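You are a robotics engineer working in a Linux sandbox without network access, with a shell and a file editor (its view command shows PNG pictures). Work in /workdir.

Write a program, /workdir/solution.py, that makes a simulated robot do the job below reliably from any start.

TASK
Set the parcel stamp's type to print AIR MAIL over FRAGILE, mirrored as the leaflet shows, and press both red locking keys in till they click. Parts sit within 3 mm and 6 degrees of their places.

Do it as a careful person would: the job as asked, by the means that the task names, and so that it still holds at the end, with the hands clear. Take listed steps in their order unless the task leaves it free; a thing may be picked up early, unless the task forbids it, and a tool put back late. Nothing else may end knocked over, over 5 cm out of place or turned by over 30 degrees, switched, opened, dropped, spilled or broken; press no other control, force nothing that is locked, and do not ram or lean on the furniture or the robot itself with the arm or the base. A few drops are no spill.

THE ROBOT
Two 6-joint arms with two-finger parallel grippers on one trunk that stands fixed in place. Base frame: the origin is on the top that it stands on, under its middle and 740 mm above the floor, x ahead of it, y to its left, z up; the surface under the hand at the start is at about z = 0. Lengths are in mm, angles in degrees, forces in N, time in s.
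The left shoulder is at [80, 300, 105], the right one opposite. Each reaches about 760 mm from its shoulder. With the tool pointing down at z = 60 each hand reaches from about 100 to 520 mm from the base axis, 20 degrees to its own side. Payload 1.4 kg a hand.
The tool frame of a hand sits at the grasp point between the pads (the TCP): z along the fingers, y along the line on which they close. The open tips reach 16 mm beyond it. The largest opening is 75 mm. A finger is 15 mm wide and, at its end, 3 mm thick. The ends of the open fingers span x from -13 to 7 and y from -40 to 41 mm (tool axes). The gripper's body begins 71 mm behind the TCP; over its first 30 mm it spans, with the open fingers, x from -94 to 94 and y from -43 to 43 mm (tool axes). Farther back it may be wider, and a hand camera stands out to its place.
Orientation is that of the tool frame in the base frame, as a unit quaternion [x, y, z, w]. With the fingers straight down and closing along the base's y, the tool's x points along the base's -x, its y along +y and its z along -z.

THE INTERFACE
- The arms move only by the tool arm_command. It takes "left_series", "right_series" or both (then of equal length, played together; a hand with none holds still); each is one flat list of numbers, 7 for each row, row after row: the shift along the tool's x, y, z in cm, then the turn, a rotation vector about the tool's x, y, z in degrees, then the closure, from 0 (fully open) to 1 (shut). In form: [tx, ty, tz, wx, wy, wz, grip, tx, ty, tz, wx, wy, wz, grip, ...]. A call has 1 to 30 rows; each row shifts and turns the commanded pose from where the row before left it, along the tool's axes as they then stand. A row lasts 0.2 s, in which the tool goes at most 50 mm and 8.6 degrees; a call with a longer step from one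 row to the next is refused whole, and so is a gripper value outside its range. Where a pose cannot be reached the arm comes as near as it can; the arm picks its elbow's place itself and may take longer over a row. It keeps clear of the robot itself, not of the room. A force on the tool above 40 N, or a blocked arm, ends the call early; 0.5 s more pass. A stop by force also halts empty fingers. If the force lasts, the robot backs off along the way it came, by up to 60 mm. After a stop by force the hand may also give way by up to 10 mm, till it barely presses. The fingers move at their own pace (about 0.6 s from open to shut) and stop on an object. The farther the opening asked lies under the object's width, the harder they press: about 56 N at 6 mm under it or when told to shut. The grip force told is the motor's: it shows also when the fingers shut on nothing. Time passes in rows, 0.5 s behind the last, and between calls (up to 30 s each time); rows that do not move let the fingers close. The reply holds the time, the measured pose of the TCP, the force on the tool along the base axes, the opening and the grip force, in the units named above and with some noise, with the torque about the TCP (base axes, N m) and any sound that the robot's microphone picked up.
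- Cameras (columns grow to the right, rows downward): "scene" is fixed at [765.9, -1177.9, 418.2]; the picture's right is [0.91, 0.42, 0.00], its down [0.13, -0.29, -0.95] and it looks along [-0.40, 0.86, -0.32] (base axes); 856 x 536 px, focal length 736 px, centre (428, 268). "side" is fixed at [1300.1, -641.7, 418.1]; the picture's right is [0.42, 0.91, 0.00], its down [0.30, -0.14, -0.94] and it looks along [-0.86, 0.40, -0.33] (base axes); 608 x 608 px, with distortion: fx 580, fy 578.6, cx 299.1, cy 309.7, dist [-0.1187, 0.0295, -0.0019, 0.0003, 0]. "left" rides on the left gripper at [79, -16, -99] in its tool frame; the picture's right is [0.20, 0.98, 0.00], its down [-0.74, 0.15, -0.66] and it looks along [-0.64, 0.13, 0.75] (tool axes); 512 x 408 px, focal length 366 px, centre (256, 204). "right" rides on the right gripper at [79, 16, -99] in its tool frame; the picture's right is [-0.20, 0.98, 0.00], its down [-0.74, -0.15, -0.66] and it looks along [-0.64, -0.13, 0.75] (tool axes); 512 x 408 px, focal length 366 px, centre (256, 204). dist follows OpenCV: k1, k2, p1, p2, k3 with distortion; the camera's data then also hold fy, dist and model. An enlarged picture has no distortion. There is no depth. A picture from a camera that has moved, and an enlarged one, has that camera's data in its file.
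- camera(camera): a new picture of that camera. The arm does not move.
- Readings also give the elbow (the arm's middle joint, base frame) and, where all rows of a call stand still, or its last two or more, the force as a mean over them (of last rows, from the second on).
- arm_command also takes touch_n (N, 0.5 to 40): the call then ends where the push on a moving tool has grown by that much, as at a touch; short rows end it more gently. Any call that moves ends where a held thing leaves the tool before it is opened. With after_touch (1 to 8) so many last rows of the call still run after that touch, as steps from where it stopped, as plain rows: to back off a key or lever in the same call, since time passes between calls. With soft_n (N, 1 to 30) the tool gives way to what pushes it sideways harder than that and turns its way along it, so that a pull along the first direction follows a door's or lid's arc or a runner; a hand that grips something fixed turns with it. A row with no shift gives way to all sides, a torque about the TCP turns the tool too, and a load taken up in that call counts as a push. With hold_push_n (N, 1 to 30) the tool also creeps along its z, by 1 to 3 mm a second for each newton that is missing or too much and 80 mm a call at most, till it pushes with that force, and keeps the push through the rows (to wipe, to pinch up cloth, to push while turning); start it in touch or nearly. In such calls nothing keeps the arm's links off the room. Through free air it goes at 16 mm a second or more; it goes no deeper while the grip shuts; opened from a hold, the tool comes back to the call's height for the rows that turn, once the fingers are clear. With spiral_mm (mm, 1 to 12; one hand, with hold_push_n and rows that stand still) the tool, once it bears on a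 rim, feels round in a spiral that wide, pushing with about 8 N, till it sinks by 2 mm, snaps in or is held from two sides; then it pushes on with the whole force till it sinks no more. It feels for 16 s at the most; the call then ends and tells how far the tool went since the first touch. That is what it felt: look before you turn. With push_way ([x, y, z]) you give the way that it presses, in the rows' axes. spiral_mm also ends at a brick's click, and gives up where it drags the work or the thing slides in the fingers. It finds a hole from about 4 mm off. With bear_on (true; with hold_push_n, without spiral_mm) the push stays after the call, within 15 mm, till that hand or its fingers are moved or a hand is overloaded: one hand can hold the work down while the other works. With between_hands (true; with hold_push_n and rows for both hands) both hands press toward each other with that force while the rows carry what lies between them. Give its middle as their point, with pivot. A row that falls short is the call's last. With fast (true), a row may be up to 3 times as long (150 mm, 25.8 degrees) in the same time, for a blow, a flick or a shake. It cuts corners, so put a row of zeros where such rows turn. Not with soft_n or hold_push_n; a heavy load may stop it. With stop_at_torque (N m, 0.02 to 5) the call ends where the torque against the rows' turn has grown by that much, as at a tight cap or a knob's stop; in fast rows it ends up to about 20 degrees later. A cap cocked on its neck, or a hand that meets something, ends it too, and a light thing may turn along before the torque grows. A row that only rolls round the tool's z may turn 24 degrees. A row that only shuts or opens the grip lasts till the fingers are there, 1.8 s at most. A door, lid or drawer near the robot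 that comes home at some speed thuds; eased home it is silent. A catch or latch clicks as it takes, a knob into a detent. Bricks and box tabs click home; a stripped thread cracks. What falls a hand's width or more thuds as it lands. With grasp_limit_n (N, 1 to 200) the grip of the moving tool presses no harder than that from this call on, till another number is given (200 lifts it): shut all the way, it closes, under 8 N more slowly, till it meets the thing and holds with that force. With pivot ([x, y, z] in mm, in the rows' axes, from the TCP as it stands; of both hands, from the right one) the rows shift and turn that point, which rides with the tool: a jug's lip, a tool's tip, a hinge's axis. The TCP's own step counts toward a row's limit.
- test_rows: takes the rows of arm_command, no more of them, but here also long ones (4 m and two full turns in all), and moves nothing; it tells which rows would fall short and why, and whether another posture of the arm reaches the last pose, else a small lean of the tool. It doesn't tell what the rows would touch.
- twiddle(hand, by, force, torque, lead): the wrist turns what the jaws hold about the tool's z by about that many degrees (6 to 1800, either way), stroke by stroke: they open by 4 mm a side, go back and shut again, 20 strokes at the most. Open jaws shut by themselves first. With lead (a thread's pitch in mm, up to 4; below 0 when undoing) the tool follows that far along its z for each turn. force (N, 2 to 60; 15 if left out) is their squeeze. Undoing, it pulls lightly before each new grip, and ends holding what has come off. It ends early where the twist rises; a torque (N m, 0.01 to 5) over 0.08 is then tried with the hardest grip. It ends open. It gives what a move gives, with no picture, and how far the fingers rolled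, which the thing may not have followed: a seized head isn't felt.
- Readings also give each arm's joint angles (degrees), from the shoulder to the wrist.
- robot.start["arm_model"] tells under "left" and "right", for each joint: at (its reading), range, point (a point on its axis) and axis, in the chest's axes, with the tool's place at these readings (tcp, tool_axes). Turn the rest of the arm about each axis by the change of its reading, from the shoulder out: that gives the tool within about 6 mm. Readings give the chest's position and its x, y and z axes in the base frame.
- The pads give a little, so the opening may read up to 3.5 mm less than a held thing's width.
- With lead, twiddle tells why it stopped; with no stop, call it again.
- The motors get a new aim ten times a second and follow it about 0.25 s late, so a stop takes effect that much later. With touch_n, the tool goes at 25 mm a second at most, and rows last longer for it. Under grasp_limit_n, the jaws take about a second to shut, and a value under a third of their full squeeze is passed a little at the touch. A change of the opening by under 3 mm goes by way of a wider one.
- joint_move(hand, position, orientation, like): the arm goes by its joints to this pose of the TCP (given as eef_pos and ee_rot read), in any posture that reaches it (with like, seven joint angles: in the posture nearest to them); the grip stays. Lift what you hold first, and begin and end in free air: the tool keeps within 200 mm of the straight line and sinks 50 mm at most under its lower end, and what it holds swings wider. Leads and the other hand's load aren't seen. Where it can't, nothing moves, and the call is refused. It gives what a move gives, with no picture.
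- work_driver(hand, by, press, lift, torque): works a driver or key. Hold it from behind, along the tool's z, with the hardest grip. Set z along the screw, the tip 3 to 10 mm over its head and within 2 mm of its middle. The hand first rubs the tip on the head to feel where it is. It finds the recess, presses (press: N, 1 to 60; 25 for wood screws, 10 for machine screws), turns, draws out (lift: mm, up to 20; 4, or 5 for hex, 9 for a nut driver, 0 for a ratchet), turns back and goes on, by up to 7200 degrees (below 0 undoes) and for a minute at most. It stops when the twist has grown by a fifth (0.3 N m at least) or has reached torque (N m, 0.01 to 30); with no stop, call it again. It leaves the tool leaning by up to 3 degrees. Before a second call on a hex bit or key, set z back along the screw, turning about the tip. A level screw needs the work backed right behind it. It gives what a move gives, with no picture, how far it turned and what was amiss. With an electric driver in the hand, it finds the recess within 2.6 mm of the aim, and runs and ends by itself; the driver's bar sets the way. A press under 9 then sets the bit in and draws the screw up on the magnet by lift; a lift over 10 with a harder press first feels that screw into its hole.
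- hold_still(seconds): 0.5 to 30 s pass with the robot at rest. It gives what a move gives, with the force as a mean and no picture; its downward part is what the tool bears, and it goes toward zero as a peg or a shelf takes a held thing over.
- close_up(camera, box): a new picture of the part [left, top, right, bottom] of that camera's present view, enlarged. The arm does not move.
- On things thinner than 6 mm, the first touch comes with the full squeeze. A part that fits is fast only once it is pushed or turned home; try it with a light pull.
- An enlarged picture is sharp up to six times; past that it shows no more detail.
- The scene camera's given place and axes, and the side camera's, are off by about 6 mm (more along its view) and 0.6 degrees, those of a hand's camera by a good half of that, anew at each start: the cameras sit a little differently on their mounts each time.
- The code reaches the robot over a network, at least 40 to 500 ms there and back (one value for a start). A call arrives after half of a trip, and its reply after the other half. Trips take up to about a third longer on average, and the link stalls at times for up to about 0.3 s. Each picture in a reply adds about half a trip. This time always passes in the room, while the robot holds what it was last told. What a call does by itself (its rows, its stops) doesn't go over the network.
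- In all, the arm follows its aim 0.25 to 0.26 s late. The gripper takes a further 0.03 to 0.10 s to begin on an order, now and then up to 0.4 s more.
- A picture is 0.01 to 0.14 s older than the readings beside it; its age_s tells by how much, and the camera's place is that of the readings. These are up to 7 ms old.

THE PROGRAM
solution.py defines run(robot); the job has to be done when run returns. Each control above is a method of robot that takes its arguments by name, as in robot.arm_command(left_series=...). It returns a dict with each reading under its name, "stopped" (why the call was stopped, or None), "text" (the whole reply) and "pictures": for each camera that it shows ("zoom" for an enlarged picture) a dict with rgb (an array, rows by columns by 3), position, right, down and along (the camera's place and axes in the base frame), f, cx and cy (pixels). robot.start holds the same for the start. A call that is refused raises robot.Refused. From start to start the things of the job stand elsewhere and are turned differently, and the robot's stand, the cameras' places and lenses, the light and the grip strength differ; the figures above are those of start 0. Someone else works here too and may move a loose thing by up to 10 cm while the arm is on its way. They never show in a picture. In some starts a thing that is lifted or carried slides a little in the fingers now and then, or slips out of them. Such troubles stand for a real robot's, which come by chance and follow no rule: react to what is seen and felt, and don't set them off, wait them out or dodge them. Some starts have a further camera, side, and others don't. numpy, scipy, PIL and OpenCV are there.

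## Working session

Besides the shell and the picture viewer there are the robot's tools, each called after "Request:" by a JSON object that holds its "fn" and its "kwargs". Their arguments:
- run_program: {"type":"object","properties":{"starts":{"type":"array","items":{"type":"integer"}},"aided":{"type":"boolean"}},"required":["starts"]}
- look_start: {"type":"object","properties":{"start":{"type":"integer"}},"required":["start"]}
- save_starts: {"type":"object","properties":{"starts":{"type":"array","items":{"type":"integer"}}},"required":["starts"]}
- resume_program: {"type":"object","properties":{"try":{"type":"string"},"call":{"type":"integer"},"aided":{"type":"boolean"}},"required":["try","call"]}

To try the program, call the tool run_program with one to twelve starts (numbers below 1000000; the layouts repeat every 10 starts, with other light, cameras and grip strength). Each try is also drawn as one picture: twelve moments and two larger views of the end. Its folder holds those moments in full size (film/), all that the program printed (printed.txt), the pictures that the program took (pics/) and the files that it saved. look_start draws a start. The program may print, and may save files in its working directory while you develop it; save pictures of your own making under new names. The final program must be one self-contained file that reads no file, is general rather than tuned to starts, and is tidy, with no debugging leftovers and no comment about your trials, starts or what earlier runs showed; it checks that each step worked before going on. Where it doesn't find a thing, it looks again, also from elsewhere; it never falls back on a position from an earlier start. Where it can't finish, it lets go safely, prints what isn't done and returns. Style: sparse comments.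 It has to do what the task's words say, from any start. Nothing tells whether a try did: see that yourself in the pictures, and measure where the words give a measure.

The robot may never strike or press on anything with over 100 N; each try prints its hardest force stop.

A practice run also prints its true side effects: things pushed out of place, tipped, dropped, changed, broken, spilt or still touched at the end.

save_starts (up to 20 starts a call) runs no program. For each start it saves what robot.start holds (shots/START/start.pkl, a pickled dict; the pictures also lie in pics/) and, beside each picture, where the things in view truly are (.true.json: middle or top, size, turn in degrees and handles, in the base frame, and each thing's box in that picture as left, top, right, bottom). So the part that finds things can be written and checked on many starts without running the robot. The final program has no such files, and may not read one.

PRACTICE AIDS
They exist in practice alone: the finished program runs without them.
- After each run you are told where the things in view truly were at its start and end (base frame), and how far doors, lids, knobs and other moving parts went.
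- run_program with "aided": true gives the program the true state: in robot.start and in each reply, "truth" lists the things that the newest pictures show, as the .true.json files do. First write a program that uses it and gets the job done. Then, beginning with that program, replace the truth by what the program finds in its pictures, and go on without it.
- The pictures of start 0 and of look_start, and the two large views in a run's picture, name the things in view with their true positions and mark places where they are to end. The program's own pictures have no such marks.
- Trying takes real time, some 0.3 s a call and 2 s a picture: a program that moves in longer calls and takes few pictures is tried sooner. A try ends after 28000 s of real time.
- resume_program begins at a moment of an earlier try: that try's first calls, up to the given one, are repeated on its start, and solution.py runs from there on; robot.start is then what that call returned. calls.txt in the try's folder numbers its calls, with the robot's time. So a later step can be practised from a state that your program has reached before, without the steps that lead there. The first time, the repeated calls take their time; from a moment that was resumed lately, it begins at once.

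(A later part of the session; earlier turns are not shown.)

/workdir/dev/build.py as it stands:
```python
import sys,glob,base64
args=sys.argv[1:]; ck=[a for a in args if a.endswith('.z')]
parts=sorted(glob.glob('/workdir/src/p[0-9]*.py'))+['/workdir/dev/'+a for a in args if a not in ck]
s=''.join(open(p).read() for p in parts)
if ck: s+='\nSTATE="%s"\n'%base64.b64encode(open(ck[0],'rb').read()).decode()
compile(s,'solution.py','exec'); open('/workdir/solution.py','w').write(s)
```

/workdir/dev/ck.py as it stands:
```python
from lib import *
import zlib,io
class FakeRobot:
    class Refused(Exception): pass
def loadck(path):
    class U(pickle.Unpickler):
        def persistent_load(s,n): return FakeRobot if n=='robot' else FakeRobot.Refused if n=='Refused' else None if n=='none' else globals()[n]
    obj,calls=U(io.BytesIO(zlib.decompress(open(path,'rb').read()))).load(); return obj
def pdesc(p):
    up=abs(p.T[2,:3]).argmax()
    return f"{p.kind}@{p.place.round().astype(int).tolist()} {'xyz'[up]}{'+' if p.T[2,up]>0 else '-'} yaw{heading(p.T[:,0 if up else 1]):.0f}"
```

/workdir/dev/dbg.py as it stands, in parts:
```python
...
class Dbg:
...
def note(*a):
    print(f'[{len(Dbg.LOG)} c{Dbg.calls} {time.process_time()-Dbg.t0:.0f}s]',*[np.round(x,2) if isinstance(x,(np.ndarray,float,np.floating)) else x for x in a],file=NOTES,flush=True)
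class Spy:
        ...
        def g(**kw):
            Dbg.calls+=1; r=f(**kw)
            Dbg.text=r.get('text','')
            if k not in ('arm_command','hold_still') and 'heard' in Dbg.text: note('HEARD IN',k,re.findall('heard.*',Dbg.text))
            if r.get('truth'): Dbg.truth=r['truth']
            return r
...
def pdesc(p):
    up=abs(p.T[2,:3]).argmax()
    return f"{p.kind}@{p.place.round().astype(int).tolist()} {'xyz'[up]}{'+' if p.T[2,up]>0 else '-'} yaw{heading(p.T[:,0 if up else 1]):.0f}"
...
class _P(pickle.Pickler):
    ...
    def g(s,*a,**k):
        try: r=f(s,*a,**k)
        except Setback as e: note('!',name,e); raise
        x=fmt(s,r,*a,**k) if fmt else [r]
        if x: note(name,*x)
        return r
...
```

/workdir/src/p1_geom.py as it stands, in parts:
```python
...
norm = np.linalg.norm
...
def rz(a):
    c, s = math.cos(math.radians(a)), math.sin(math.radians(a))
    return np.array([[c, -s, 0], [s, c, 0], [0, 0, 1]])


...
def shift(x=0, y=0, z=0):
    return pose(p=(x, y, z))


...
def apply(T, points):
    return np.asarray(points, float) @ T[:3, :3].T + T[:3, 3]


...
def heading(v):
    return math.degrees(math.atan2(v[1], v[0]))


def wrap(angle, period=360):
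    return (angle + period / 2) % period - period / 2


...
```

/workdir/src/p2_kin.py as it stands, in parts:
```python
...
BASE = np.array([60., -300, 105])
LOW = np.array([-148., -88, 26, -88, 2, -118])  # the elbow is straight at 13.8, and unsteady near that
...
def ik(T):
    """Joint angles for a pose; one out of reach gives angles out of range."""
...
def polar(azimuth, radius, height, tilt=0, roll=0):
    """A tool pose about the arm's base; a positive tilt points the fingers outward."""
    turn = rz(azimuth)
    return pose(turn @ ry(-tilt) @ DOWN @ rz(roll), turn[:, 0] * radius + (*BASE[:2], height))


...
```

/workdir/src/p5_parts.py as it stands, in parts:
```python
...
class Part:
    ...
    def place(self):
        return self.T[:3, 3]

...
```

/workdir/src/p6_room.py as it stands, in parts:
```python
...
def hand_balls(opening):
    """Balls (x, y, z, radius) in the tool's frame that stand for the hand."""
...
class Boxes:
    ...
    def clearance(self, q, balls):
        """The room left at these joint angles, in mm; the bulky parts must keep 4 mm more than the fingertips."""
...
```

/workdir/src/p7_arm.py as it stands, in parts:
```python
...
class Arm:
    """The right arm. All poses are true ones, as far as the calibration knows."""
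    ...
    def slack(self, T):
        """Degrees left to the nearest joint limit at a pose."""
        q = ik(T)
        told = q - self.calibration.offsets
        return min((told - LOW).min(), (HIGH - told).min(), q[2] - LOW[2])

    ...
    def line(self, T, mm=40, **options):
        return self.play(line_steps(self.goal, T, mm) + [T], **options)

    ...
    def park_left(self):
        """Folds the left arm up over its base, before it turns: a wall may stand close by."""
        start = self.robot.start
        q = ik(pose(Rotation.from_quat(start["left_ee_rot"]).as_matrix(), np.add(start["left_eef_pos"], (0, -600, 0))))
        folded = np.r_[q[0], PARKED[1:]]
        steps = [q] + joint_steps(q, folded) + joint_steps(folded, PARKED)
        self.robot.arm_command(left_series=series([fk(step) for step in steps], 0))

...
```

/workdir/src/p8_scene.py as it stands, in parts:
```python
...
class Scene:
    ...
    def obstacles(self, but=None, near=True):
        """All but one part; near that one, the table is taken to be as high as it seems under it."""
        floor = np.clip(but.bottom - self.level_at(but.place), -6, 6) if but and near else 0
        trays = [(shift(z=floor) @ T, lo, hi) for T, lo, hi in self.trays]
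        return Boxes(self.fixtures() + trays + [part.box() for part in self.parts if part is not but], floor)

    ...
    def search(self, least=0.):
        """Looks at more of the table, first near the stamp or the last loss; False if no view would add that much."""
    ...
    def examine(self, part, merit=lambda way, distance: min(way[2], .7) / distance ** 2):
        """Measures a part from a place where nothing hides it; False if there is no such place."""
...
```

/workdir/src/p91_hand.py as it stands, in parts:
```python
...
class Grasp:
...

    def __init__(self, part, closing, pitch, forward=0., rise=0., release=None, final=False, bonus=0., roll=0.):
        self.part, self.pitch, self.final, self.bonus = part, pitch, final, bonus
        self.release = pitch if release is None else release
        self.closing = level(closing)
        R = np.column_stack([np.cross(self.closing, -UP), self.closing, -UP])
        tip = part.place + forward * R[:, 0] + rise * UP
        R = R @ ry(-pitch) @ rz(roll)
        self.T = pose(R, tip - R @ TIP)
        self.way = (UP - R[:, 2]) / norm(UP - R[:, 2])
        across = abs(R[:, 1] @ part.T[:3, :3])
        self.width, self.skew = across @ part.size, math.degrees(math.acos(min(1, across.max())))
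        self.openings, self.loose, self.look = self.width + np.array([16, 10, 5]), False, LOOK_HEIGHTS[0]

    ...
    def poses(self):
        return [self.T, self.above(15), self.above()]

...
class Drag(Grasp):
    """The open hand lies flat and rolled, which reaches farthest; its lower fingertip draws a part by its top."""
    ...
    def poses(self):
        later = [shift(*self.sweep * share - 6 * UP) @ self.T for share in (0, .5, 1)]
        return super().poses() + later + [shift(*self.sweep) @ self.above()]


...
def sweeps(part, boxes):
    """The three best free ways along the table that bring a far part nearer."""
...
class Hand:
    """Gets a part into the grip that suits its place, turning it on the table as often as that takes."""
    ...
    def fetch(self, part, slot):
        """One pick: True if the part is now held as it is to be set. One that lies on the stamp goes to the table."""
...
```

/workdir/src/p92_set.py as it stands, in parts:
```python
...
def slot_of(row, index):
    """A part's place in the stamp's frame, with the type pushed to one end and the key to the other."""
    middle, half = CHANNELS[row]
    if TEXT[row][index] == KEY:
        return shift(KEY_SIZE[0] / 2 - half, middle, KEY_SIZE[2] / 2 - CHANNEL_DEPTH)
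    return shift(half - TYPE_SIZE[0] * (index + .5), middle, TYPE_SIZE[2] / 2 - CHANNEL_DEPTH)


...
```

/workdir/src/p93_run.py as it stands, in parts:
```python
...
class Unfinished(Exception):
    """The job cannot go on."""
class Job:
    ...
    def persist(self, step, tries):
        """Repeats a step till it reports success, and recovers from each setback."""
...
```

```bash
cd /workdir/dev; cat > t_far12.py <<'E'
from ck import *
j=loadck('../runs/053_start122/ck_0153.z'); sc=j.scene; h=j.hand; arm=sc.arm
for p in sc.parts:
    if p.kind=='Y': p.T[:3,3]=(685,-499,20)
R=max([p for p in sc.parts if p.kind=='R'],key=lambda p:p.place[0])
R.T[:3,3]=(786,-525,15)
print(norm((R.place-BASE)[:2]), [(p.kind,p.place.round()) for p in sc.parts if p.kind in ('T','Y','P')])
def best(boxes,low,room_need,label):
    LOW[2]=low
    def cost(x,side,full=False):
        d=Drag(R,np.zeros(3),side,*x); balls=hand_balls(d.openings[0])
        T=d.T; U=shift(z=-6)@T
        sl=min(arm.slack(T),arm.slack(U)); room=min(boxes.clearance(ik(T),balls),boxes.clearance(ik(U),balls))
        if full: return sl,room,ik(T).round()
        return -x[4]+20*max(0,1-sl)+20*max(0,room_need-room)
    for side in (1,-1):
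        r=differential_evolution(cost,((-35,35),(60,92),(30,117),(5,75),(-20,40)),(side,),maxiter=60,popsize=10,seed=0,polish=False)
        print(label,low,room_need,side,r.x.round(1),cost(r.x,side,True))
b=sc.obstacles(R)
best(b,26,1,'all'); best(b,18,1,'all'); best(b,26,-3,'all'); best(b,18,-3,'all')
sc.parts=[p for p in sc.parts if p.kind not in ('T','Y','P')]
best(sc.obstacles(R),26,1,'nospares')
E
time python3 t_far12.py
```

```text
760.0664444639034 [('T', array([ 649., -469.,   20.])), ('Y', array([ 685., -499.,   20.])), ('P', array([ 729., -462.,   20.]))]
all 26 1 1 [-18.1  76.5  89.9  29.7  25.9] (np.float64(1.2288118893252324), np.float64(1.0153960529971116), array([-17.,  83.,  27.,  -6., 107.,  94.]))
all 26 1 -1 [-18.9  76.3  70.8  30.2  18.5] (np.float64(1.194548684639404), np.float64(0.9939982983245237), array([-18.,  81.,  27.,  -4.,  71., -76.]))
all 18 1 1 [-18.2  76.6  89.   30.6  28.9] (np.float64(1.1629350368545381), np.float64(1.1179612218865849), array([-18.,  87.,  19.,  -2., 107.,  93.]))
all 18 1 -1 [-22.4  76.4  70.8  29.4  20.7] (np.float64(1.382457110271691), np.float64(1.3917967174085426), array([-19.,  85.,  19.,   0.,  67., -77.]))
all 26 -3 1 [-16.7  78.4  93.7  30.   29.2] (np.float64(1.0609525386735932), np.float64(-2.7114207871378415), array([-18.,  84.,  27., -10., 106.,  97.]))
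all 26 -3 -1 [-20.   79.1  70.7  33.8  22.3] (np.float64(1.2957704234993237), np.float64(-2.810778645000944), array([-18.,  82.,  27.,  -8.,  69., -75.]))
all 18 -3 1 [-14.4  79.   94.7  28.9  32.5] (np.float64(1.661688755686658), np.float64(-2.9971919866952863), array([-19.,  88.,  20.,  -7., 103.,  97.]))
all 18 -3 -1 [-21.5  78.8  71.2  30.7  24.8] (np.float64(2.586898329305985), np.float64(-2.7777472533060354), array([-19.,  86.,  21.,  -4.,  68., -76.]))
nospares 26 1 1 [-19.9  76.5  90.3  30.   26. ] (np.float64(1.2484506749438715), np.float64(1.0316323380694712), array([-17.,  83.,  27.,  -6., 110.,  95.]))
nospares 26 1 -1 [-18.6  76.7  89.5  29.9  26.2] (np.float64(1.0598118021050773), np.float64(1.0282691735766392), array([-17.,  83.,  27.,  -6.,  72., -94.]))
real	1m11.708s
user	1m11.823s
sys	0m0.068s
```

```bash
cd /workdir/dev; nproc; cat > t_far13.py <<'E'
from ck import *
from multiprocessing import Pool
j=loadck('../runs/053_start122/ck_0153.z'); sc=j.scene; h=j.hand; arm=sc.arm
for p in sc.parts:
    if p.kind=='Y': p.T[:3,3]=(707,-512,20)
    if p.kind=='T': p.T[:3,3]=(660,-474,20)
    if p.kind=='P': p.T[:3,3]=(735,-464,20)
R=max([p for p in sc.parts if p.kind=='R'],key=lambda p:p.place[0])
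R.T[:3,3]=(795,-527,11)
boxes=sc.obstacles(R)
print([(round(wrap(heading(s)-heading(R.place-BASE))),round(norm(s))) for s in sweeps(R,boxes)])
def one(a):
    turn,L,side=a
    sweep=rz(heading(R.place-BASE)+turn)[:,0]*L
    def cost(x,full=False):
        d=Drag(R,sweep,side,*x); balls=hand_balls(d.openings[0]); P=d.poses()
        sl=min(arm.slack(T) for T in P); room=min(boxes.clearance(ik(T),balls) for T in P)
        if full: return round(sl,1),round(room,1),ik(d.T).round()
        return -x[4]+20*max(0,1.2-sl)+20*max(0,1.2-room)
    r=differential_evolution(cost,((-35,35),(60,92),(30,117),(5,75),(-20,15)),maxiter=40,popsize=8,seed=0,polish=False)
    return a,r.x.round(1),cost(r.x,True)
with Pool(4) as P:
    for r in P.map(one,list(itertools.product((180,210,225,240),(15,25,40,60),(1,-1)))): print(*r)
E
time python3 t_far13.py; grep -hE " [TYP]@" ../runs/05[123]_start1?2/notes.txt | grep -oE "[TYP]@\[[^]]*\]" | sort | uniq -c
```

```text
2
[(-135, 60), (-150, 60), (-165, 60)]
(180, 15, 1) [-24.3  72.   49.9  10.7 -10.3] (np.float64(1.2), np.float64(1.2), array([-13.,  79.,  27.,   4., 117.,  59.]))
(180, 15, -1) [ -2.1  71.4  56.9  62.4 -14.7] (np.float64(1.7), np.float64(1.2), array([-15.,  77.,  28.,   4.,  90., -57.]))
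(180, 25, 1) [ 11.2  74.9  41.5  70.8 -14.1] (np.float64(1.6), np.float64(-0.0), array([-21.,  78.,  28.,   0.,  76.,  38.]))
(180, 25, -1) [ -5.2  68.6  60.9  31.7 -13.5] (np.float64(1.2), np.float64(-0.5), array([-15.,  77.,  27.,   7.,  87., -62.]))
(180, 40, 1) [-13.4  68.8  42.7  30.1 -19.6] (np.float64(1.4), np.float64(-0.1), array([-15.,  76.,  27.,   8., 104.,  48.]))
(180, 40, -1) [-23.   62.8  76.    5.6 -17. ] (np.float64(1.7), np.float64(-3.4), array([-19.,  77.,  28.,  15.,  68., -88.]))
(180, 60, 1) [  8.   75.2  39.9  71.2 -11.1] (np.float64(2.8), np.float64(-4.1), array([-20.,  77.,  29.,  -1.,  80.,  37.]))
(180, 60, -1) [ -7.4  66.8  62.9  25.1 -15.6] (np.float64(1.5), np.float64(-3.3), array([-16.,  77.,  27.,   9.,  85., -65.]))
(210, 15, 1) [ 12.4  75.8  45.5  61.5 -13.8] (np.float64(1.2), np.float64(1.3), array([-22.,  79.,  27.,  -1.,  73.,  41.]))
(210, 15, -1) [  0.5  71.5  56.4  71.1 -17.4] (np.float64(2.2), np.float64(1.2), array([-15.,  76.,  28.,   4.,  92., -56.]))
(210, 25, 1) [ 11.4  75.   45.7  56.8 -15.3] (np.float64(2.4), np.float64(1.2), array([-22.,  78.,  28.,  -1.,  74.,  41.]))
(210, 25, -1) [  1.9  72.   53.9  67.6 -16.1] (np.float64(1.8), np.float64(-1.7), array([-15.,  77.,  28.,   4.,  94., -53.]))
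(210, 40, 1) [ 19.2  81.3  50.   74.7 -13.1] (np.float64(2.1), np.float64(1.2), array([-24.,  80.,  28.,  -9.,  64.,  46.]))
(210, 40, -1) [-27.9  68.1  64.5  17.3 -19.2] (np.float64(2.8), np.float64(-2.2), array([-22.,  77.,  29.,  10.,  60., -78.]))
(210, 60, 1) [ 13.9  77.8  47.3  71.1 -11.6] (np.float64(2.0), np.float64(1.3), array([-22.,  79.,  28.,  -4.,  71.,  43.]))
(210, 60, -1) [-30.1  69.1  61.2  12.3 -20. ] (np.float64(2.0), np.float64(-1.0), array([-22.,  78.,  28.,   9.,  57., -75.]))
(225, 15, 1) [ 15.1  78.2  46.4  74.2 -11.9] (np.float64(2.0), np.float64(1.5), array([-22.,  79.,  28.,  -4.,  70.,  42.]))
(225, 15, -1) [  2.1  70.8  53.9  71.1 -19.9] (np.float64(1.4), np.float64(1.0), array([-15.,  76.,  27.,   6.,  94., -52.]))
(225, 25, 1) [ 14.1  77.6  48.9  73.6 -12.6] (np.float64(1.3), np.float64(1.3), array([-22.,  79.,  27.,  -3.,  71.,  45.]))
(225, 25, -1) [  5.6  71.7  59.   47.3 -19.8] (np.float64(6.0), np.float64(-3.1), array([-13.,  76.,  32.,   1., 100., -56.]))
(225, 40, 1) [ 13.8  77.6  45.9  73.  -11.4] (np.float64(2.0), np.float64(1.2), array([-22.,  79.,  28.,  -4.,  72.,  42.]))
(225, 40, -1) [-27.5  63.6  75.8   7.8 -19.9] (np.float64(1.2), np.float64(-1.7), array([-21.,  77.,  27.,  16.,  62., -91.]))
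(225, 60, 1) [ 14.6  78.2  50.6  73.5 -12.3] (np.float64(1.5), np.float64(1.3), array([-23.,  79.,  27.,  -4.,  70.,  46.]))
(225, 60, -1) [-29.4  67.4  66.   13.  -20. ] (np.float64(1.4), np.float64(-1.2), array([-22.,  78.,  27.,  12.,  59., -81.]))
(240, 15, 1) [ 13.5  77.3  47.8  73.8 -12.4] (np.float64(1.6), np.float64(1.3), array([-22.,  79.,  28.,  -3.,  72.,  44.]))
(240, 15, -1) [  2.4  71.7  55.4  66.5 -18.3] (np.float64(3.8), np.float64(-0.6), array([-14.,  76.,  30.,   3.,  95., -54.]))
(240, 25, 1) [ 14.2  78.1  46.2  74.4 -11. ] (np.float64(2.0), np.float64(1.3), array([-22.,  79.,  28.,  -4.,  71.,  42.]))
(240, 25, -1) [-28.2  66.5  69.4  16.3 -19.9] (np.float64(1.7), np.float64(-1.6), array([-21.,  77.,  28.,  12.,  60., -84.]))
(240, 40, 1) [ 14.2  78.   46.2  74.6 -10.7] (np.float64(1.5), np.float64(1.3), array([-22.,  79.,  28.,  -4.,  71.,  42.]))
(240, 40, -1) [-28.7  67.8  64.3  12.4 -19.7] (np.float64(2.5), np.float64(-1.7), array([-22.,  77.,  29.,  11.,  59., -78.]))
(240, 60, 1) [ 15.4  78.4  47.   74.4 -11.9] (np.float64(1.9), np.float64(1.3), array([-23.,  79.,  28.,  -4.,  70.,  43.]))
(240, 60, -1) [-30.   69.1  61.5  13.8 -19.8] (np.float64(1.4), np.float64(-1.1), array([-22.,  78.,  27.,  10.,  57., -76.]))
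      1 P@[725, -461, 20]
      1 P@[727, -460, 20]
      1 P@[729, -462, 20]
      1 T@[649, -469, 20]
      1 T@[652, -466, 20]
      1 T@[654, -466, 20]
      1 Y@[685, -500, 20]
      1 Y@[688, -499, 20]
      1 Y@[698, -508, 11]
real	3m35.086s
user	7m3.150s
sys	0m0.184s
```

```bash
cd /workdir/dev; cmp ../solution.py final_054.py && echo same; sed -i 's/(707,-512,20)/(686,-499,20)/; s/(660,-474,20)/(652,-467,20)/; s/(735,-464,20)/(727,-461,20)/; s/(795,-527,11)/(786,-525,11)/; s/product((180,210,225,240),(15,25,40,60),(1,-1))/product((180,225,255),(15,30,60),(1,-1))/' t_far13.py; time python3 t_far13.py
```

```text
same
[(-135, 60), (-150, 60), (-120, 60)]
(180, 15, 1) [12.8 78.2 47.2 71.6  0.1] (np.float64(2.3), np.float64(1.4), array([-22.,  79.,  28.,  -5.,  73.,  43.]))
(180, 15, -1) [-28.   67.9  59.2  23.2 -14.4] (np.float64(1.8), np.float64(1.3), array([-22.,  77.,  28.,  11.,  60., -73.]))
(180, 30, 1) [11.2 78.2 46.9 73.3  2. ] (np.float64(2.2), np.float64(1.3), array([-21.,  79.,  28.,  -5.,  75.,  44.]))
(180, 30, -1) [-32.5  68.6  60.6  17.5 -17.9] (np.float64(2.9), np.float64(1.2), array([-23.,  77.,  29.,  11.,  55., -77.]))
(180, 60, 1) [ 23.   80.6  57.4  73.5 -16.1] (np.float64(2.0), np.float64(0.6), array([-26.,  80.,  28.,  -7.,  59.,  52.]))
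(180, 60, -1) [-23.   62.8  59.7  12.  -19.8] (np.float64(1.4), np.float64(-1.2), array([-20.,  75.,  27.,  17.,  67., -72.]))
(225, 15, 1) [ 0.2 80.9 58.3 55.1 15. ] (np.float64(3.6), np.float64(1.3), array([-20.,  81.,  30., -11.,  87.,  58.]))
(225, 15, -1) [-20.   63.4  79.9  30.4  -8.7] (np.float64(1.5), np.float64(1.3), array([-18.,  76.,  28.,  14.,  71., -90.]))
(225, 30, 1) [ 0.6 79.  69.2 41.8 14.7] (np.float64(1.3), np.float64(1.3), array([-21.,  82.,  27.,  -9.,  86.,  68.]))
(225, 30, -1) [-26.8  70.1  60.6  30.1  -7.5] (np.float64(1.4), np.float64(1.2), array([-21.,  78.,  27.,   8.,  61., -72.]))
(225, 60, 1) [ 0.5 80.3 52.6 68.6 14.1] (np.float64(1.3), np.float64(1.2), array([-19.,  81.,  27.,  -8.,  88.,  52.]))
(225, 60, -1) [-34.7  72.6  63.6  31.3 -12.3] (np.float64(1.4), np.float64(1.9), array([-24.,  79.,  27.,   7.,  51., -78.]))
(255, 15, 1) [-4.6 79.1 65.4 30.1 15. ] (np.float64(7.6), np.float64(2.2), array([-20.,  80.,  34., -12.,  92.,  66.]))
(255, 15, -1) [-26.9  69.8  61.1  30.4  -8.6] (np.float64(2.0), np.float64(1.3), array([-21.,  77.,  28.,   8.,  61., -73.]))
(255, 30, 1) [-3.8 80.8 57.9 53.1 15. ] (np.float64(6.4), np.float64(1.6), array([-19.,  79.,  32., -12.,  92.,  58.]))
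(255, 30, -1) [-27.1  70.   59.8  32.5  -9.8] (np.float64(1.6), np.float64(1.6), array([-22.,  77.,  28.,   8.,  61., -72.]))
(255, 60, 1) [-4.4 78.8 67.7 49.4 15. ] (np.float64(4.5), np.float64(2.0), array([-20.,  80.,  31.,  -9.,  92.,  68.]))
(255, 60, -1) [-22.9  65.3  74.2  30.5  -8.4] (np.float64(1.5), np.float64(1.2), array([-19.,  77.,  28.,  13.,  67., -85.]))
real	1m47.834s
user	3m13.480s
sys	0m0.082s
```

```bash
cd /workdir/dev; cat > far.py <<'E'

def _work(s):
    s.arm.park_left(); s.arm.line(polar(0, 300, 170, 5))
    s.persist(s.survey, 4)
    far=max((p for p in s.scene.parts if p.kind not in ('T','Y','P')),key=lambda p:norm(p.place-BASE))
    kind=far.kind
    note('FAR',pdesc(far))
    def go():
        c=[p for p in s.scene.parts if p.kind==kind or p.kind is None and norm(p.place-BASE)>600]
        c=[p for p in c if norm(p.place-BASE)>560]
        if not c:
            if not s.scene.search(.3): raise Unfinished('lost')
            return False
        p=max(c,key=lambda p:norm(p.place-BASE))
        try:
            if p.setbacks and s.scene.examine(p) and p not in s.scene.parts: return False
            p.setbacks+=1; p.looks=0
            s.hand.fetch(p,s.scene.stamp@slot_of(0,2))
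            p.setbacks-=1
        except s.troubles as e:
            note('!! SETBACK',e)
            if not isinstance(e,Setback): import traceback; note('BUG',traceback.format_exc()[-700:])
            raise
        return s.scene.held is not None or norm(p.place-BASE)<600
    print('FARDONE',s.persist(go,12))
Job.work=_work
Job.report=lambda s:None
def _tr(s):
    t=Dbg.truth
    t=t.get('things',t) if isinstance(t,dict) else t
    return [(x['name'][:9],x['centre']) for x in t if x['centre'][0]>640] if t else None
_drag=Hand.drag
def _d(s,g,p):
    note('DRAGAT',pdesc(p),'spares',[pdesc(o) for o in s.scene.parts if o is not p and norm(o.place-p.place)<170],'tip-part',(apply(s.arm.T,(7,np.sign(-s.arm.T[2,1])*(g.opening/2+3),16))-p.place).round(1),_tr(s))
    _line=Arm.line
    def ln(a,T,*x,**k):
        r=_line(a,T,*x,**k); note('  line',(apply(a.T,(7,np.sign(-a.T[2,1])*(g.opening/2+3),16))-g.part.place).round(1),'F',a.force.round(),ik(a.T).round()); return r
    Arm.line=ln
    try: _drag(s,g,p)
    finally: Arm.line=_line
Hand.drag=_d
E
python3 build.py dbg.py watch.py far.py; head -c 600 mock.py
```

```text
import pickle,sys,runpy,numpy as np,copy,os
from scipy.spatial.transform import Rotation as R_
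import core0
class Mock:
    class Refused(Exception): pass
    def __init__(s,n=0):
        s.start=pickle.load(open(f'/workdir/shots/{n}/start.pkl','rb')); s.start['truth']=[]
        s.T=core0.pose(R_.from_quat(s.start['right_ee_rot']).as_matrix(),s.start['right_eef_pos']); s.n=0
    def arm_command(s,right_series=None,left_series=None,**k):
        rows=np.array(right_series or left_series).reshape(-1,7); assert len(rows)<=30
        r=dict(s.start); s.n+=1
        if right_series:
          for 
```

Request:
{"fn": "run_program", "kwargs": {"starts": [132,1002,1012,1022,1032,1042], "aided": true}}

```text
start 132: the program ran to its end; ended at 393 s after 249 calls; force stops 0; side effects: none; picture: runs/055_start132/film.png
truly, at the start (base frame, mm): letter a type block middle [349.0, 30.0, 12.0], turned 157.0 degrees; letter a type block middle [334.0, -106.0, 12.0], turned 34.0 degrees; letter a type block middle [137.0, -168.0, 12.0], turned -65.0 degrees; letter i type block middle [267.0, -306.0, 12.0], turned -128.0 degrees; letter i type block middle [278.0, -172.0, 12.0], turned 158.0 degrees; letter i type block middle [364.0, -364.0, 12.0], turned 33.0 degrees; letter r type block middle [763.0, -520.0, 12.0], turned 51.0 degrees; letter r type block middle [428.0, -580.0, 12.0], turned -161.0 degrees; blank type block middle [369.0, -578.0, 11.0], turned -72.0 degrees; letter m type block middle [589.0, -278.0, 12.0], turned -148.0 degrees; letter l type block middle [312.0, -397.0, 12.0], turned 35.0 degrees; letter l type block middle [545.0, -291.0, 12.0], turned -41.0 degrees; letter f type block middle [463.0, -92.0, 12.0], turned -50.0 degrees; letter g type block middle [473.0, -187.0, 12.0], turned -91.0 degrees;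 letter e type block middle [128.0, 12.0, 12.0], turned -47.0 degrees; locking key middle [494.0, -360.0, 10.0], turned -108.0 degrees
truly, at the end (base frame, mm): letter a type block middle [349.0, 30.0, 12.0], turned 157.0 degrees; letter a type block middle [334.0, -106.0, 12.0], turned 34.0 degrees; letter a type block middle [137.0, -168.0, 12.0], turned -65.0 degrees; letter i type block middle [267.0, -306.0, 12.0], turned -128.0 degrees; letter i type block middle [278.0, -172.0, 12.0], turned 158.0 degrees; letter i type block middle [364.0, -364.0, 12.0], turned 33.0 degrees; letter r type block middle [541.0, -572.0, 8.0], turned -142.0 degrees; letter r type block middle [428.0, -580.0, 12.0], turned -161.0 degrees; blank type block middle [369.0, -578.0, 11.0], turned -72.0 degrees; letter m type block middle [589.0, -278.0, 12.0], turned -148.0 degrees; letter l type block middle [312.0, -397.0, 12.0], turned 35.0 degrees; letter l type block middle [545.0, -291.0, 12.0], turned -41.0 degrees; letter f type block middle [463.0, -92.0, 12.0], turned -50.0 degrees; letter g type block middle [473.0, -187.0, 12.0], turned -91.0 degrees; letter e type block middle [128.0, 12.0, 12.0], turned -47.0 degrees; locking key middle [494.0, -360.0, 10.0], turned -108.0 degrees
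FARDONE True
END [0, 0] loose 2 clicks 0 setbacks 2

start 1002: the program ran to its end; ended at 402 s after 219 calls; force stops 0; side effects: none; picture: runs/055_start1002/film.png
truly, at the start (base frame, mm): letter a type block middle [349.0, 30.0, 12.0], turned 157.0 degrees; letter a type block middle [334.0, -106.0, 12.0], turned 34.0 degrees; letter a type block middle [137.0, -168.0, 12.0], turned -65.0 degrees; letter i type block middle [267.0, -306.0, 12.0], turned -128.0 degrees; letter i type block middle [278.0, -172.0, 12.0], turned 158.0 degrees; letter i type block middle [364.0, -364.0, 12.0], turned 33.0 degrees; letter r type block middle [763.0, -520.0, 12.0], turned 51.0 degrees; letter r type block middle [428.0, -580.0, 12.0], turned -161.0 degrees; blank type block middle [369.0, -578.0, 11.0], turned -72.0 degrees; letter m type block middle [589.0, -278.0, 12.0], turned -148.0 degrees; letter l type block middle [312.0, -397.0, 12.0], turned 35.0 degrees; letter l type block middle [545.0, -291.0, 12.0], turned -41.0 degrees; letter f type block middle [463.0, -92.0, 12.0], turned -50.0 degrees; letter g type block middle [473.0, -187.0, 12.0], turned -91.0 degrees; letter e type block middle [128.0, 12.0, 12.0], turned -47.0 degrees; locking key middle [494.0, -360.0, 10.0], turned -108.0 degrees
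truly, at the end (base frame, mm): letter a type block middle [349.0, 30.0, 12.0], turned 157.0 degrees; letter a type block middle [137.0, -168.0, 12.0], turned -65.0 degrees; letter i type block middle [267.0, -306.0, 12.0], turned -128.0 degrees; letter i type block middle [364.0, -364.0, 12.0], turned 33.0 degrees; letter r type block middle [541.0, -568.0, 12.0], turned 43.0 degrees; letter r type block middle [428.0, -580.0, 12.0], turned -161.0 degrees; blank type block middle [369.0, -578.0, 11.0], turned -72.0 degrees; letter m type block middle [589.0, -278.0, 12.0], turned -148.0 degrees; letter l type block middle [312.0, -397.0, 12.0], turned 35.0 degrees; letter l type block middle [545.0, -291.0, 12.0], turned -41.0 degrees; letter f type block middle [463.0, -92.0, 12.0], turned -50.0 degrees; letter g type block middle [473.0, -187.0, 12.0], turned -91.0 degrees; letter e type block middle [128.0, 12.0, 12.0], turned -47.0 degrees; locking key middle [494.0, -360.0, 10.0], turned -108.0 degrees; locking key middle [788.0, -277.0, 10.0], turned 33.0 degrees; parcel stamp middle [385.0, -251.0, 42.0], turned -45.0 degrees
FARDONE True
END [0, 0] loose 2 clicks 0 setbacks 0

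start 1012: the program ran to its end; ended at 457 s after 276 calls; force stops 0; side effects: none; picture: runs/055_start1012/film.png
truly, at the start (base frame, mm): letter a type block middle [349.0, 30.0, 12.0], turned 157.0 degrees; letter a type block middle [334.0, -106.0, 12.0], turned 34.0 degrees; letter a type block middle [137.0, -168.0, 12.0], turned -65.0 degrees; letter i type block middle [267.0, -306.0, 12.0], turned -128.0 degrees; letter i type block middle [278.0, -172.0, 12.0], turned 158.0 degrees; letter i type block middle [364.0, -364.0, 12.0], turned 33.0 degrees; letter r type block middle [763.0, -520.0, 12.0], turned 51.0 degrees; letter r type block middle [428.0, -580.0, 12.0], turned -161.0 degrees; blank type block middle [369.0, -578.0, 11.0], turned -72.0 degrees; letter m type block middle [589.0, -278.0, 12.0], turned -148.0 degrees; letter l type block middle [312.0, -397.0, 12.0], turned 35.0 degrees; letter l type block middle [545.0, -291.0, 12.0], turned -41.0 degrees; letter f type block middle [463.0, -92.0, 12.0], turned -50.0 degrees; letter g type block middle [473.0, -187.0, 12.0], turned -91.0 degrees; letter e type block middle [128.0, 12.0, 12.0], turned -47.0 degrees; locking key middle [494.0, -360.0, 10.0], turned -108.0 degrees
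truly, at the end (base frame, mm): letter a type block middle [349.0, 30.0, 12.0], turned 157.0 degrees; letter a type block middle [334.0, -106.0, 12.0], turned 34.0 degrees; letter a type block middle [137.0, -168.0, 12.0], turned -65.0 degrees; letter i type block middle [267.0, -306.0, 12.0], turned -128.0 degrees; letter i type block middle [278.0, -172.0, 12.0], turned 158.0 degrees; letter i type block middle [364.0, -364.0, 12.0], turned 33.0 degrees; letter r type block middle [524.0, -592.0, 8.0], turned -143.0 degrees; letter r type block middle [428.0, -580.0, 12.0], turned -161.0 degrees; blank type block middle [369.0, -578.0, 11.0], turned -72.0 degrees; letter m type block middle [589.0, -278.0, 12.0], turned -148.0 degrees; letter l type block middle [312.0, -397.0, 12.0], turned 35.0 degrees; letter l type block middle [545.0, -291.0, 12.0], turned -41.0 degrees; letter f type block middle [463.0, -92.0, 12.0], turned -50.0 degrees; letter g type block middle [473.0, -187.0, 12.0], turned -91.0 degrees; letter e type block middle [128.0, 12.0, 12.0], turned -47.0 degrees; locking key middle [494.0, -360.0, 10.0], turned -108.0 degrees
FARDONE True
END [0, 0] loose 2 clicks 0 setbacks 1

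start 1022: the program ran to its end; ended at 274 s after 214 calls; force stops 0; side effects: none; picture: runs/055_start1022/film.png
truly, at the start (base frame, mm): letter a type block middle [349.0, 30.0, 12.0], turned 157.0 degrees; letter a type block middle [334.0, -106.0, 12.0], turned 34.0 degrees; letter a type block middle [137.0, -168.0, 12.0], turned -65.0 degrees; letter i type block middle [267.0, -306.0, 12.0], turned -128.0 degrees; letter i type block middle [278.0, -172.0, 12.0], turned 158.0 degrees; letter i type block middle [364.0, -364.0, 12.0], turned 33.0 degrees; letter r type block middle [763.0, -520.0, 12.0], turned 51.0 degrees; letter r type block middle [428.0, -580.0, 12.0], turned -161.0 degrees; blank type block middle [369.0, -578.0, 11.0], turned -72.0 degrees; letter m type block middle [589.0, -278.0, 12.0], turned -148.0 degrees; letter l type block middle [312.0, -397.0, 12.0], turned 35.0 degrees; letter l type block middle [545.0, -291.0, 12.0], turned -41.0 degrees; letter f type block middle [463.0, -92.0, 12.0], turned -50.0 degrees; letter g type block middle [473.0, -187.0, 12.0], turned -91.0 degrees; letter e type block middle [128.0, 12.0, 12.0], turned -47.0 degrees; locking key middle [494.0, -360.0, 10.0], turned -108.0 degrees
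truly, at the end (base frame, mm): letter a type block middle [349.0, 30.0, 12.0], turned 157.0 degrees; letter a type block middle [334.0, -106.0, 12.0], turned 34.0 degrees; letter a type block middle [137.0, -168.0, 12.0], turned -65.0 degrees; letter i type block middle [267.0, -306.0, 12.0], turned -128.0 degrees; letter i type block middle [278.0, -172.0, 12.0], turned 158.0 degrees; letter i type block middle [364.0, -364.0, 12.0], turned 33.0 degrees; letter r type block middle [763.0, -520.0, 12.0], turned 51.0 degrees; letter r type block middle [428.0, -580.0, 12.0], turned -161.0 degrees; blank type block middle [369.0, -578.0, 11.0], turned -72.0 degrees; letter m type block middle [589.0, -278.0, 12.0], turned -148.0 degrees; letter l type block middle [312.0, -397.0, 12.0], turned 35.0 degrees; letter l type block middle [545.0, -291.0, 12.0], turned -41.0 degrees; letter f type block middle [463.0, -92.0, 12.0], turned -50.0 degrees; letter g type block middle [473.0, -187.0, 12.0], turned -91.0 degrees; letter e type block middle [128.0, 12.0, 12.0], turned -47.0 degrees; locking key middle [494.0, -360.0, 10.0], turned -108.0 degrees
Not done: lost.
END [0, 0] loose 2 clicks 0 setbacks 2

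start 1032: the program ran to its end; ended at 294 s after 223 calls; force stops 0; side effects: none; picture: runs/055_start1032/film.png
truly, at the start (base frame, mm): letter a type block middle [349.0, 30.0, 12.0], turned 157.0 degrees; letter a type block middle [334.0, -106.0, 12.0], turned 34.0 degrees; letter a type block middle [137.0, -168.0, 12.0], turned -65.0 degrees; letter i type block middle [267.0, -306.0, 12.0], turned -128.0 degrees; letter i type block middle [278.0, -172.0, 12.0], turned 158.0 degrees; letter i type block middle [364.0, -364.0, 12.0], turned 33.0 degrees; letter r type block middle [763.0, -520.0, 12.0], turned 51.0 degrees; letter r type block middle [428.0, -580.0, 12.0], turned -161.0 degrees; blank type block middle [369.0, -578.0, 11.0], turned -72.0 degrees; letter m type block middle [589.0, -278.0, 12.0], turned -148.0 degrees; letter l type block middle [312.0, -397.0, 12.0], turned 35.0 degrees; letter l type block middle [545.0, -291.0, 12.0], turned -41.0 degrees; letter f type block middle [463.0, -92.0, 12.0], turned -50.0 degrees; letter g type block middle [473.0, -187.0, 12.0], turned -91.0 degrees; letter e type block middle [128.0, 12.0, 12.0], turned -47.0 degrees; locking key middle [494.0, -360.0, 10.0], turned -108.0 degrees
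truly, at the end (base frame, mm): letter a type block middle [349.0, 30.0, 12.0], turned 157.0 degrees; letter a type block middle [334.0, -106.0, 12.0], turned 34.0 degrees; letter a type block middle [137.0, -168.0, 12.0], turned -65.0 degrees; letter i type block middle [267.0, -306.0, 12.0], turned -128.0 degrees; letter i type block middle [278.0, -172.0, 12.0], turned 158.0 degrees; letter i type block middle [364.0, -364.0, 12.0], turned 33.0 degrees; letter r type block middle [543.0, -560.0, 12.0], turned 47.0 degrees; letter r type block middle [428.0, -580.0, 12.0], turned -161.0 degrees; blank type block middle [369.0, -578.0, 11.0], turned -72.0 degrees; letter m type block middle [589.0, -278.0, 12.0], turned -148.0 degrees; letter l type block middle [312.0, -397.0, 12.0], turned 35.0 degrees; letter l type block middle [545.0, -291.0, 12.0], turned -41.0 degrees; letter f type block middle [463.0, -92.0, 12.0], turned -50.0 degrees; letter g type block middle [473.0, -187.0, 12.0], turned -91.0 degrees; letter e type block middle [128.0, 12.0, 12.0], turned -47.0 degrees; locking key middle [494.0, -360.0, 10.0], turned -108.0 degrees
FARDONE True
END [0, 0] loose 2 clicks 0 setbacks 0

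start 1042: the program ran to its end; ended at 410 s after 268 calls; force stops 0; side effects: ts p0 was pushed out of place; picture: runs/055_start1042/film.png
truly, at the start (base frame, mm): letter a type block middle [349.0, 30.0, 12.0], turned 157.0 degrees; letter a type block middle [334.0, -106.0, 12.0], turned 34.0 degrees; letter a type block middle [137.0, -168.0, 12.0], turned -65.0 degrees; letter i type block middle [267.0, -306.0, 12.0], turned -128.0 degrees; letter i type block middle [278.0, -172.0, 12.0], turned 158.0 degrees; letter i type block middle [364.0, -364.0, 12.0], turned 33.0 degrees; letter r type block middle [763.0, -520.0, 12.0], turned 51.0 degrees; letter r type block middle [428.0, -580.0, 12.0], turned -161.0 degrees; blank type block middle [369.0, -578.0, 11.0], turned -72.0 degrees; letter m type block middle [589.0, -278.0, 12.0], turned -148.0 degrees; letter l type block middle [312.0, -397.0, 12.0], turned 35.0 degrees; letter l type block middle [545.0, -291.0, 12.0], turned -41.0 degrees; letter f type block middle [463.0, -92.0, 12.0], turned -50.0 degrees; letter g type block middle [473.0, -187.0, 12.0], turned -91.0 degrees; letter e type block middle [128.0, 12.0, 12.0], turned -47.0 degrees; locking key middle [494.0, -360.0, 10.0], turned -108.0 degrees
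truly, at the end (base frame, mm): letter a type block middle [349.0, 30.0, 12.0], turned 157.0 degrees; letter a type block middle [334.0, -106.0, 12.0], turned 34.0 degrees; letter a type block middle [137.0, -168.0, 12.0], turned -65.0 degrees; letter i type block middle [267.0, -306.0, 12.0], turned -128.0 degrees; letter i type block middle [278.0, -172.0, 12.0], turned 158.0 degrees; letter i type block middle [364.0, -364.0, 12.0], turned 33.0 degrees; letter r type block middle [536.0, -573.0, 8.0], turned -134.0 degrees; letter r type block middle [428.0, -580.0, 12.0], turned -161.0 degrees; blank type block middle [369.0, -578.0, 11.0], turned -72.0 degrees; letter m type block middle [589.0, -278.0, 12.0], turned -148.0 degrees; letter l type block middle [312.0, -397.0, 12.0], turned 35.0 degrees; letter l type block middle [545.0, -291.0, 12.0], turned -41.0 degrees; letter f type block middle [463.0, -92.0, 12.0], turned -50.0 degrees; letter g type block middle [473.0, -187.0, 12.0], turned -91.0 degrees; letter e type block middle [128.0, 12.0, 12.0], turned -47.0 degrees; locking key middle [494.0, -360.0, 10.0], turned -108.0 degrees
FARDONE True
END [0, 0] loose 2 clicks 0 setbacks 2
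```

```bash
cd /workdir; for s in 132 1042; do echo "== $s"; grep -vE "TEXT|close_in|inspect|survey" runs/055_start$s/notes.txt | sed -n '/FAR/,$p' | sed -E 's/^\[([0-9]+) c[0-9]+ [0-9]+s\]/\1/; s/final=False //; s/ z\+ yaw-?[0-9]+//g' | cut -c1-250 | head -48; done
```

```text
== 132
64 FAR R@[787, -525, 11]
64 plan R rank3 b1.00 p80>80 o70 e0.4 look16 DRAG -135 L60 turn4 [-20.  81.  27.  -8.  83.  54.]
65 reread True R@[785, -523, 16] 5.7
66 plan R rank3 b1.00 p80>80 o70 e0.8 look16 DRAG -135 L60 turn4 [-20.  78.  31.  -9.  83.  54.]
67 reread True R@[787, -525, 16] 5.3
67 DRAGAT R@[787, -525, 16] spares ['T@[654, -468, 20]', 'Y@[687, -502, 20]', 'P@[727, -462, 20]'] tip-part [11.6 -3.4 22.1] [('letter r ', [762.0, -519.0, 12.0])]
67   line [14.2 -3.9 16.9] F [ 8. -2.  2.] [-20.  81.  28. -12.  83.  54.]
67   line [-37.7 -31.9  12.4] F [ 8. -3.  0.] [-25.  66.  59. -27.  78.  53.]
67   line [-41.9 -30.4  51.1] F [ 1. -0. -3.] [-25.  61.  56. -16.  78.  53.]
67 drag R@[734, -553, 16] r 720
67 plan R rank3 b1.00 p74>74 o70 e2.0 look16 DRAG -135 L60 turn4 [-24.  64.  53. -11.  83.  53.]
68 reread True R@[746, -553, 16] 5.2
69 plan R rank3 b1.00 p74>74 o70 e2.0 look16 DRAG -135 L60 turn-6 [-21.  67.  48.  -9.  95.  57.]
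70 reread True R@[745, -554, 15] 4.2
71 plan R rank3 b1.00 p74>74 o70 e2.0 look16 DRAG -135 L60 turn-6 [-21.  67.  49.  -9.  95.  57.]
72 reread True R@[745, -556, 15] 4.5
72 DRAGAT R@[745, -556, 15] spares ['T@[654, -468, 20]', 'Y@[687, -502, 20]', 'P@[727, -462, 20]'] tip-part [ 8.8 -4.5 16.1] [('letter r ', [723.0, -547.0, 12.0])]
72   line [13.3 -6.5 11.9] F [-7.  2.  4.] [-21.  68.  49. -13.  95.  56.]
72   line [-45.4 -30.6  -1.5] F [ 8. -3. -2.] [-25.  57.  72. -23.  91.  56.]
72   line [-43.8 -29.8  53.7] F [ 1.  0. -3.] [-25.  52.  68. -15.  91.  56.]
72 drag R@[690, -581, 15] r 690
72 plan R rank2 b-1.20 p53>53 o38 e1.7 look16 LOOSE skew18 [-25.  66.  39.  22.  93.  27.] [-140.    0.]
73 reread False R@[690, -581, 15] 4.5
73 lose R@[690, -581, 15]
75 !! SETBACK the part is not where it was
75 recover None
75 plan None rank3 b1.00 p68>68 o45 e2.0 look16 DRAG -135 L60 turn-6 [-22.  68.  43.   0.  94.  57.]
76 reread True None@[738, -554, 13] x- yaw-46 5.1
77 plan None rank3 b1.00 p68>68 o45 e2.0 look16 DRAG -135 L60 turn-6 [-22.  68.  45.  -1.  94.  57.]
78 reread True None@[739, -555, 14] x- yaw-47 5.8
78 DRAGAT None@[739, -555, 14] x- yaw-47 spares ['T@[654, -468, 20]', 'Y@[687, -502, 20]', 'P@[727, -462, 20]'] tip-part [ 9.3 -5.9 11.3] [('letter r ', [716.0, -551.0, 8.0])]
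78   line [10.9 -6.1  7.1] F [ 1. -2.  3.] [-21.  68.  46.  -3.  97.  57.]
78   line [-41.5 -31.1   7.4] F [ 7. -2. -1.] [-26.  56.  69. -15.  92.  56.]
78   line [-45.  -29.4  54.1] F [ 1.  0. -2.] [-26.  52.  65.  -5.  92.  56.]
78 drag None@[684, -579, 14] x- yaw-47 r 684
78 plan None rank2 b-1.21 p51>51 o44 e1.1 look24 LOOSE skew28 [-25.  69.  31.  29.  85.  -4.] [-140.    0.]
79 reread True R@[697, -574, 13] x+ yaw122 5.0
80 !! SETBACK the part is not where it was
80 recover None
81 reread True R@[698, -580, 8] x+ yaw122 0.0
81 examine True R@[698, -580, 8] x+ yaw122
81 plan R rank2 b-1.44 p53>53 o42 e1.1 look24 LOOSE skew19 [-22.  68.  36.  24. 103.  34.] [-140.    0.]
82 reread True R@[697, -576, 12] x+ yaw122 3.8
83 plan R rank2 b-1.44 p53>53 o42 e1.1 look32 LOOSE skew19 [-22.  67.  37.  24. 103.  34.] [-140.    0.]
84 reread True R@[698, -577, 12] x+ yaw122 4.1
84 check_hold 0 23.0 [ 5.1 -0.  19.7] [89. -1. -0.]
84 check_hold 0 22.9 [ 5.1 -0.  19.7] [89. -1.  0.]
84 put_down R@[559, -579, 8] x+ yaw122
== 1042
60 FAR R@[785, -526, 11]
60 plan R rank3 b1.00 p80>80 o70 e0.5 look16 DRAG -135 L60 turn4 [-20.  79.  30.  -9.  83.  54.]
61 reread True R@[783, -524, 13] 2.7
62 plan R rank3 b1.00 p80>80 o70 e0.9 look16 DRAG -135 L60 turn4 [-20.  77.  33. -11.  83.  54.]
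63 reread True R@[785, -525, 14] 2.9
63 DRAGAT R@[785, -525, 14] spares ['T@[651, -469, 20]', 'Y@[684, -503, 20]', 'None@[726, -466, 17] x- yaw135'] tip-part [ 9.6 -1.7 15.8] [('letter r ', [763.0, -520.0, 12.0])]
63   line [11.9 -3.6 12. ] F [-3.  1.  4.] [-20.  79.  32. -13.  83.  54.]
63   line [-37.6 -32.   11.8] F [ 7. -3. -0.] [-25.  65.  61. -28.  79.  53.]
63   line [-42.5 -29.8  54.9] F [-4.  2. -2.] [-25.  60.  58. -18.  79.  53.]
63 drag R@[732, -553, 14] r 718
63 plan R rank3 b1.00 p74>74 o70 e2.0 look16 DRAG -135 L60 turn4 [-24.  64.  55. -12.  83.  53.]
64 reread True R@[742, -552, 14] 3.2
65 plan R rank3 b1.00 p74>74 o70 e2.0 look16 DRAG -135 L60 turn-6 [-21.  66.  51. -10.  95.  57.]
66 reread True R@[740, -551, 14] 3.9
67 plan R rank3 b1.00 p74>74 o45 e2.0 look16 DRAG -135 L60 turn-6 [-21.  64.  55. -14.  95.  56.]
68 reread True R@[741, -556, 13] 2.4
68 DRAGAT R@[741, -556, 13] spares ['T@[651, -469, 20]', 'Y@[684, -503, 20]', 'None@[726, -466, 17] x- yaw135'] tip-part [ 9.  -4.5 14.7] [('letter r ', [721.0, -548.0, 12.0])]
68   line [11.6 -6.9 11.1] F [-6.  3.  3.] [-22.  66.  54. -17.  94.  56.]
68   line [-46.2 -30.5  -2.6] F [ 6. -2. -2.] [-26.  57.  75. -26.  90.  55.]
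68   line [-45.8 -31.1  55. ] F [ 0. -0. -2.] [-27.  51.  72. -18.  90.  55.]
68 drag R@[687, -581, 13] r 687
68 plan R rank2 b-1.21 p53>53 o39 e1.8 look16 LOOSE skew18 [-24.  64.  42.  21.  98.  30.] [-140.    0.]
69 reread False R@[687, -581, 13] 2.4
69 lose R@[687, -581, 13]
71 !! SETBACK the part is not where it was
71 recover None
71 plan None rank2 b-1.10 p53>53 o42 e2.0 look16 LOOSE skew14 [-12.  64.  41.  23. 103.  26.] [-36. 135.]
72 reread True None@[728, -465, 18] y+ yaw-45 5.8
74 plan None rank2 b-0.93 p55>55 o43 e1.9 look16 LOOSE skew15 [-12.  64.  43.  19. 104.  26.] [-36. 135.]
75 reread True None@[727, -465, 19] y+ yaw-49 8.3
75 check_hold 0 18.7 [ 5.3 -0.  14.7] [-8. 82.  0.]
75 check_hold 0 18.7 [ 5.3 -0.  14.7] [-8. 82.  1.]
75 put_down None@[694, -329, 10] y+ yaw-45
75 plan None rank3 b1.00 p68>68 o45 e2.0 look16 DRAG -135 L60 turn-6 [-24.  68.  46.  -3.  93.  71.]
76 reread True None@[732, -553, 12] x- yaw-135 4.0
77 plan None rank3 b1.00 p68>68 o45 e2.0 look16 DRAG -135 L60 turn-6 [-23.  64.  53.  -6.  93.  71.]
78 reread True None@[732, -553, 13] x- yaw-135 5.0
79 plan None rank3 b1.00 p68>68 o45 e2.0 look16 DRAG -135 L60 turn-6 [-23.  64.  53.  -5.  93.  71.]
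80 reread True None@[732, -554, 12] x- yaw-135 3.9
80 DRAGAT None@[732, -554, 12] x- yaw-135 spares ['T@[651, -469, 20]', 'Y@[684, -503, 20]'] tip-part [10.4 -4.7 13.5] [('letter r ', [711.0, -551.0, 8.0])]
80   line [13.1 -5.5  5.8] F [-2.  0.  3.] [-23.  66.  53.  -8.  94.  72.]
80   line [-38.  -30.5   6.1] F [ 5. -2.  0.] [-28.  56.  73. -19.  89.  71.]
80   line [-43.8 -27.5  48.3] F [-0. -0. -3.] [-28.  51.  71.  -9.  90.  70.]
80 drag None@[677, -578, 12] x- yaw-135 r 677
80 plan None rank2 b-1.11 p51>51 o43 e1.6 look45 LOOSE skew26 [-25.  65.  40.  25.  85.  -4.] [-140.    0.]
81 reread True R@[691, -576, 11] x+ yaw133 2.7
82 !! SETBACK the part is not where it was
82 recover None
```

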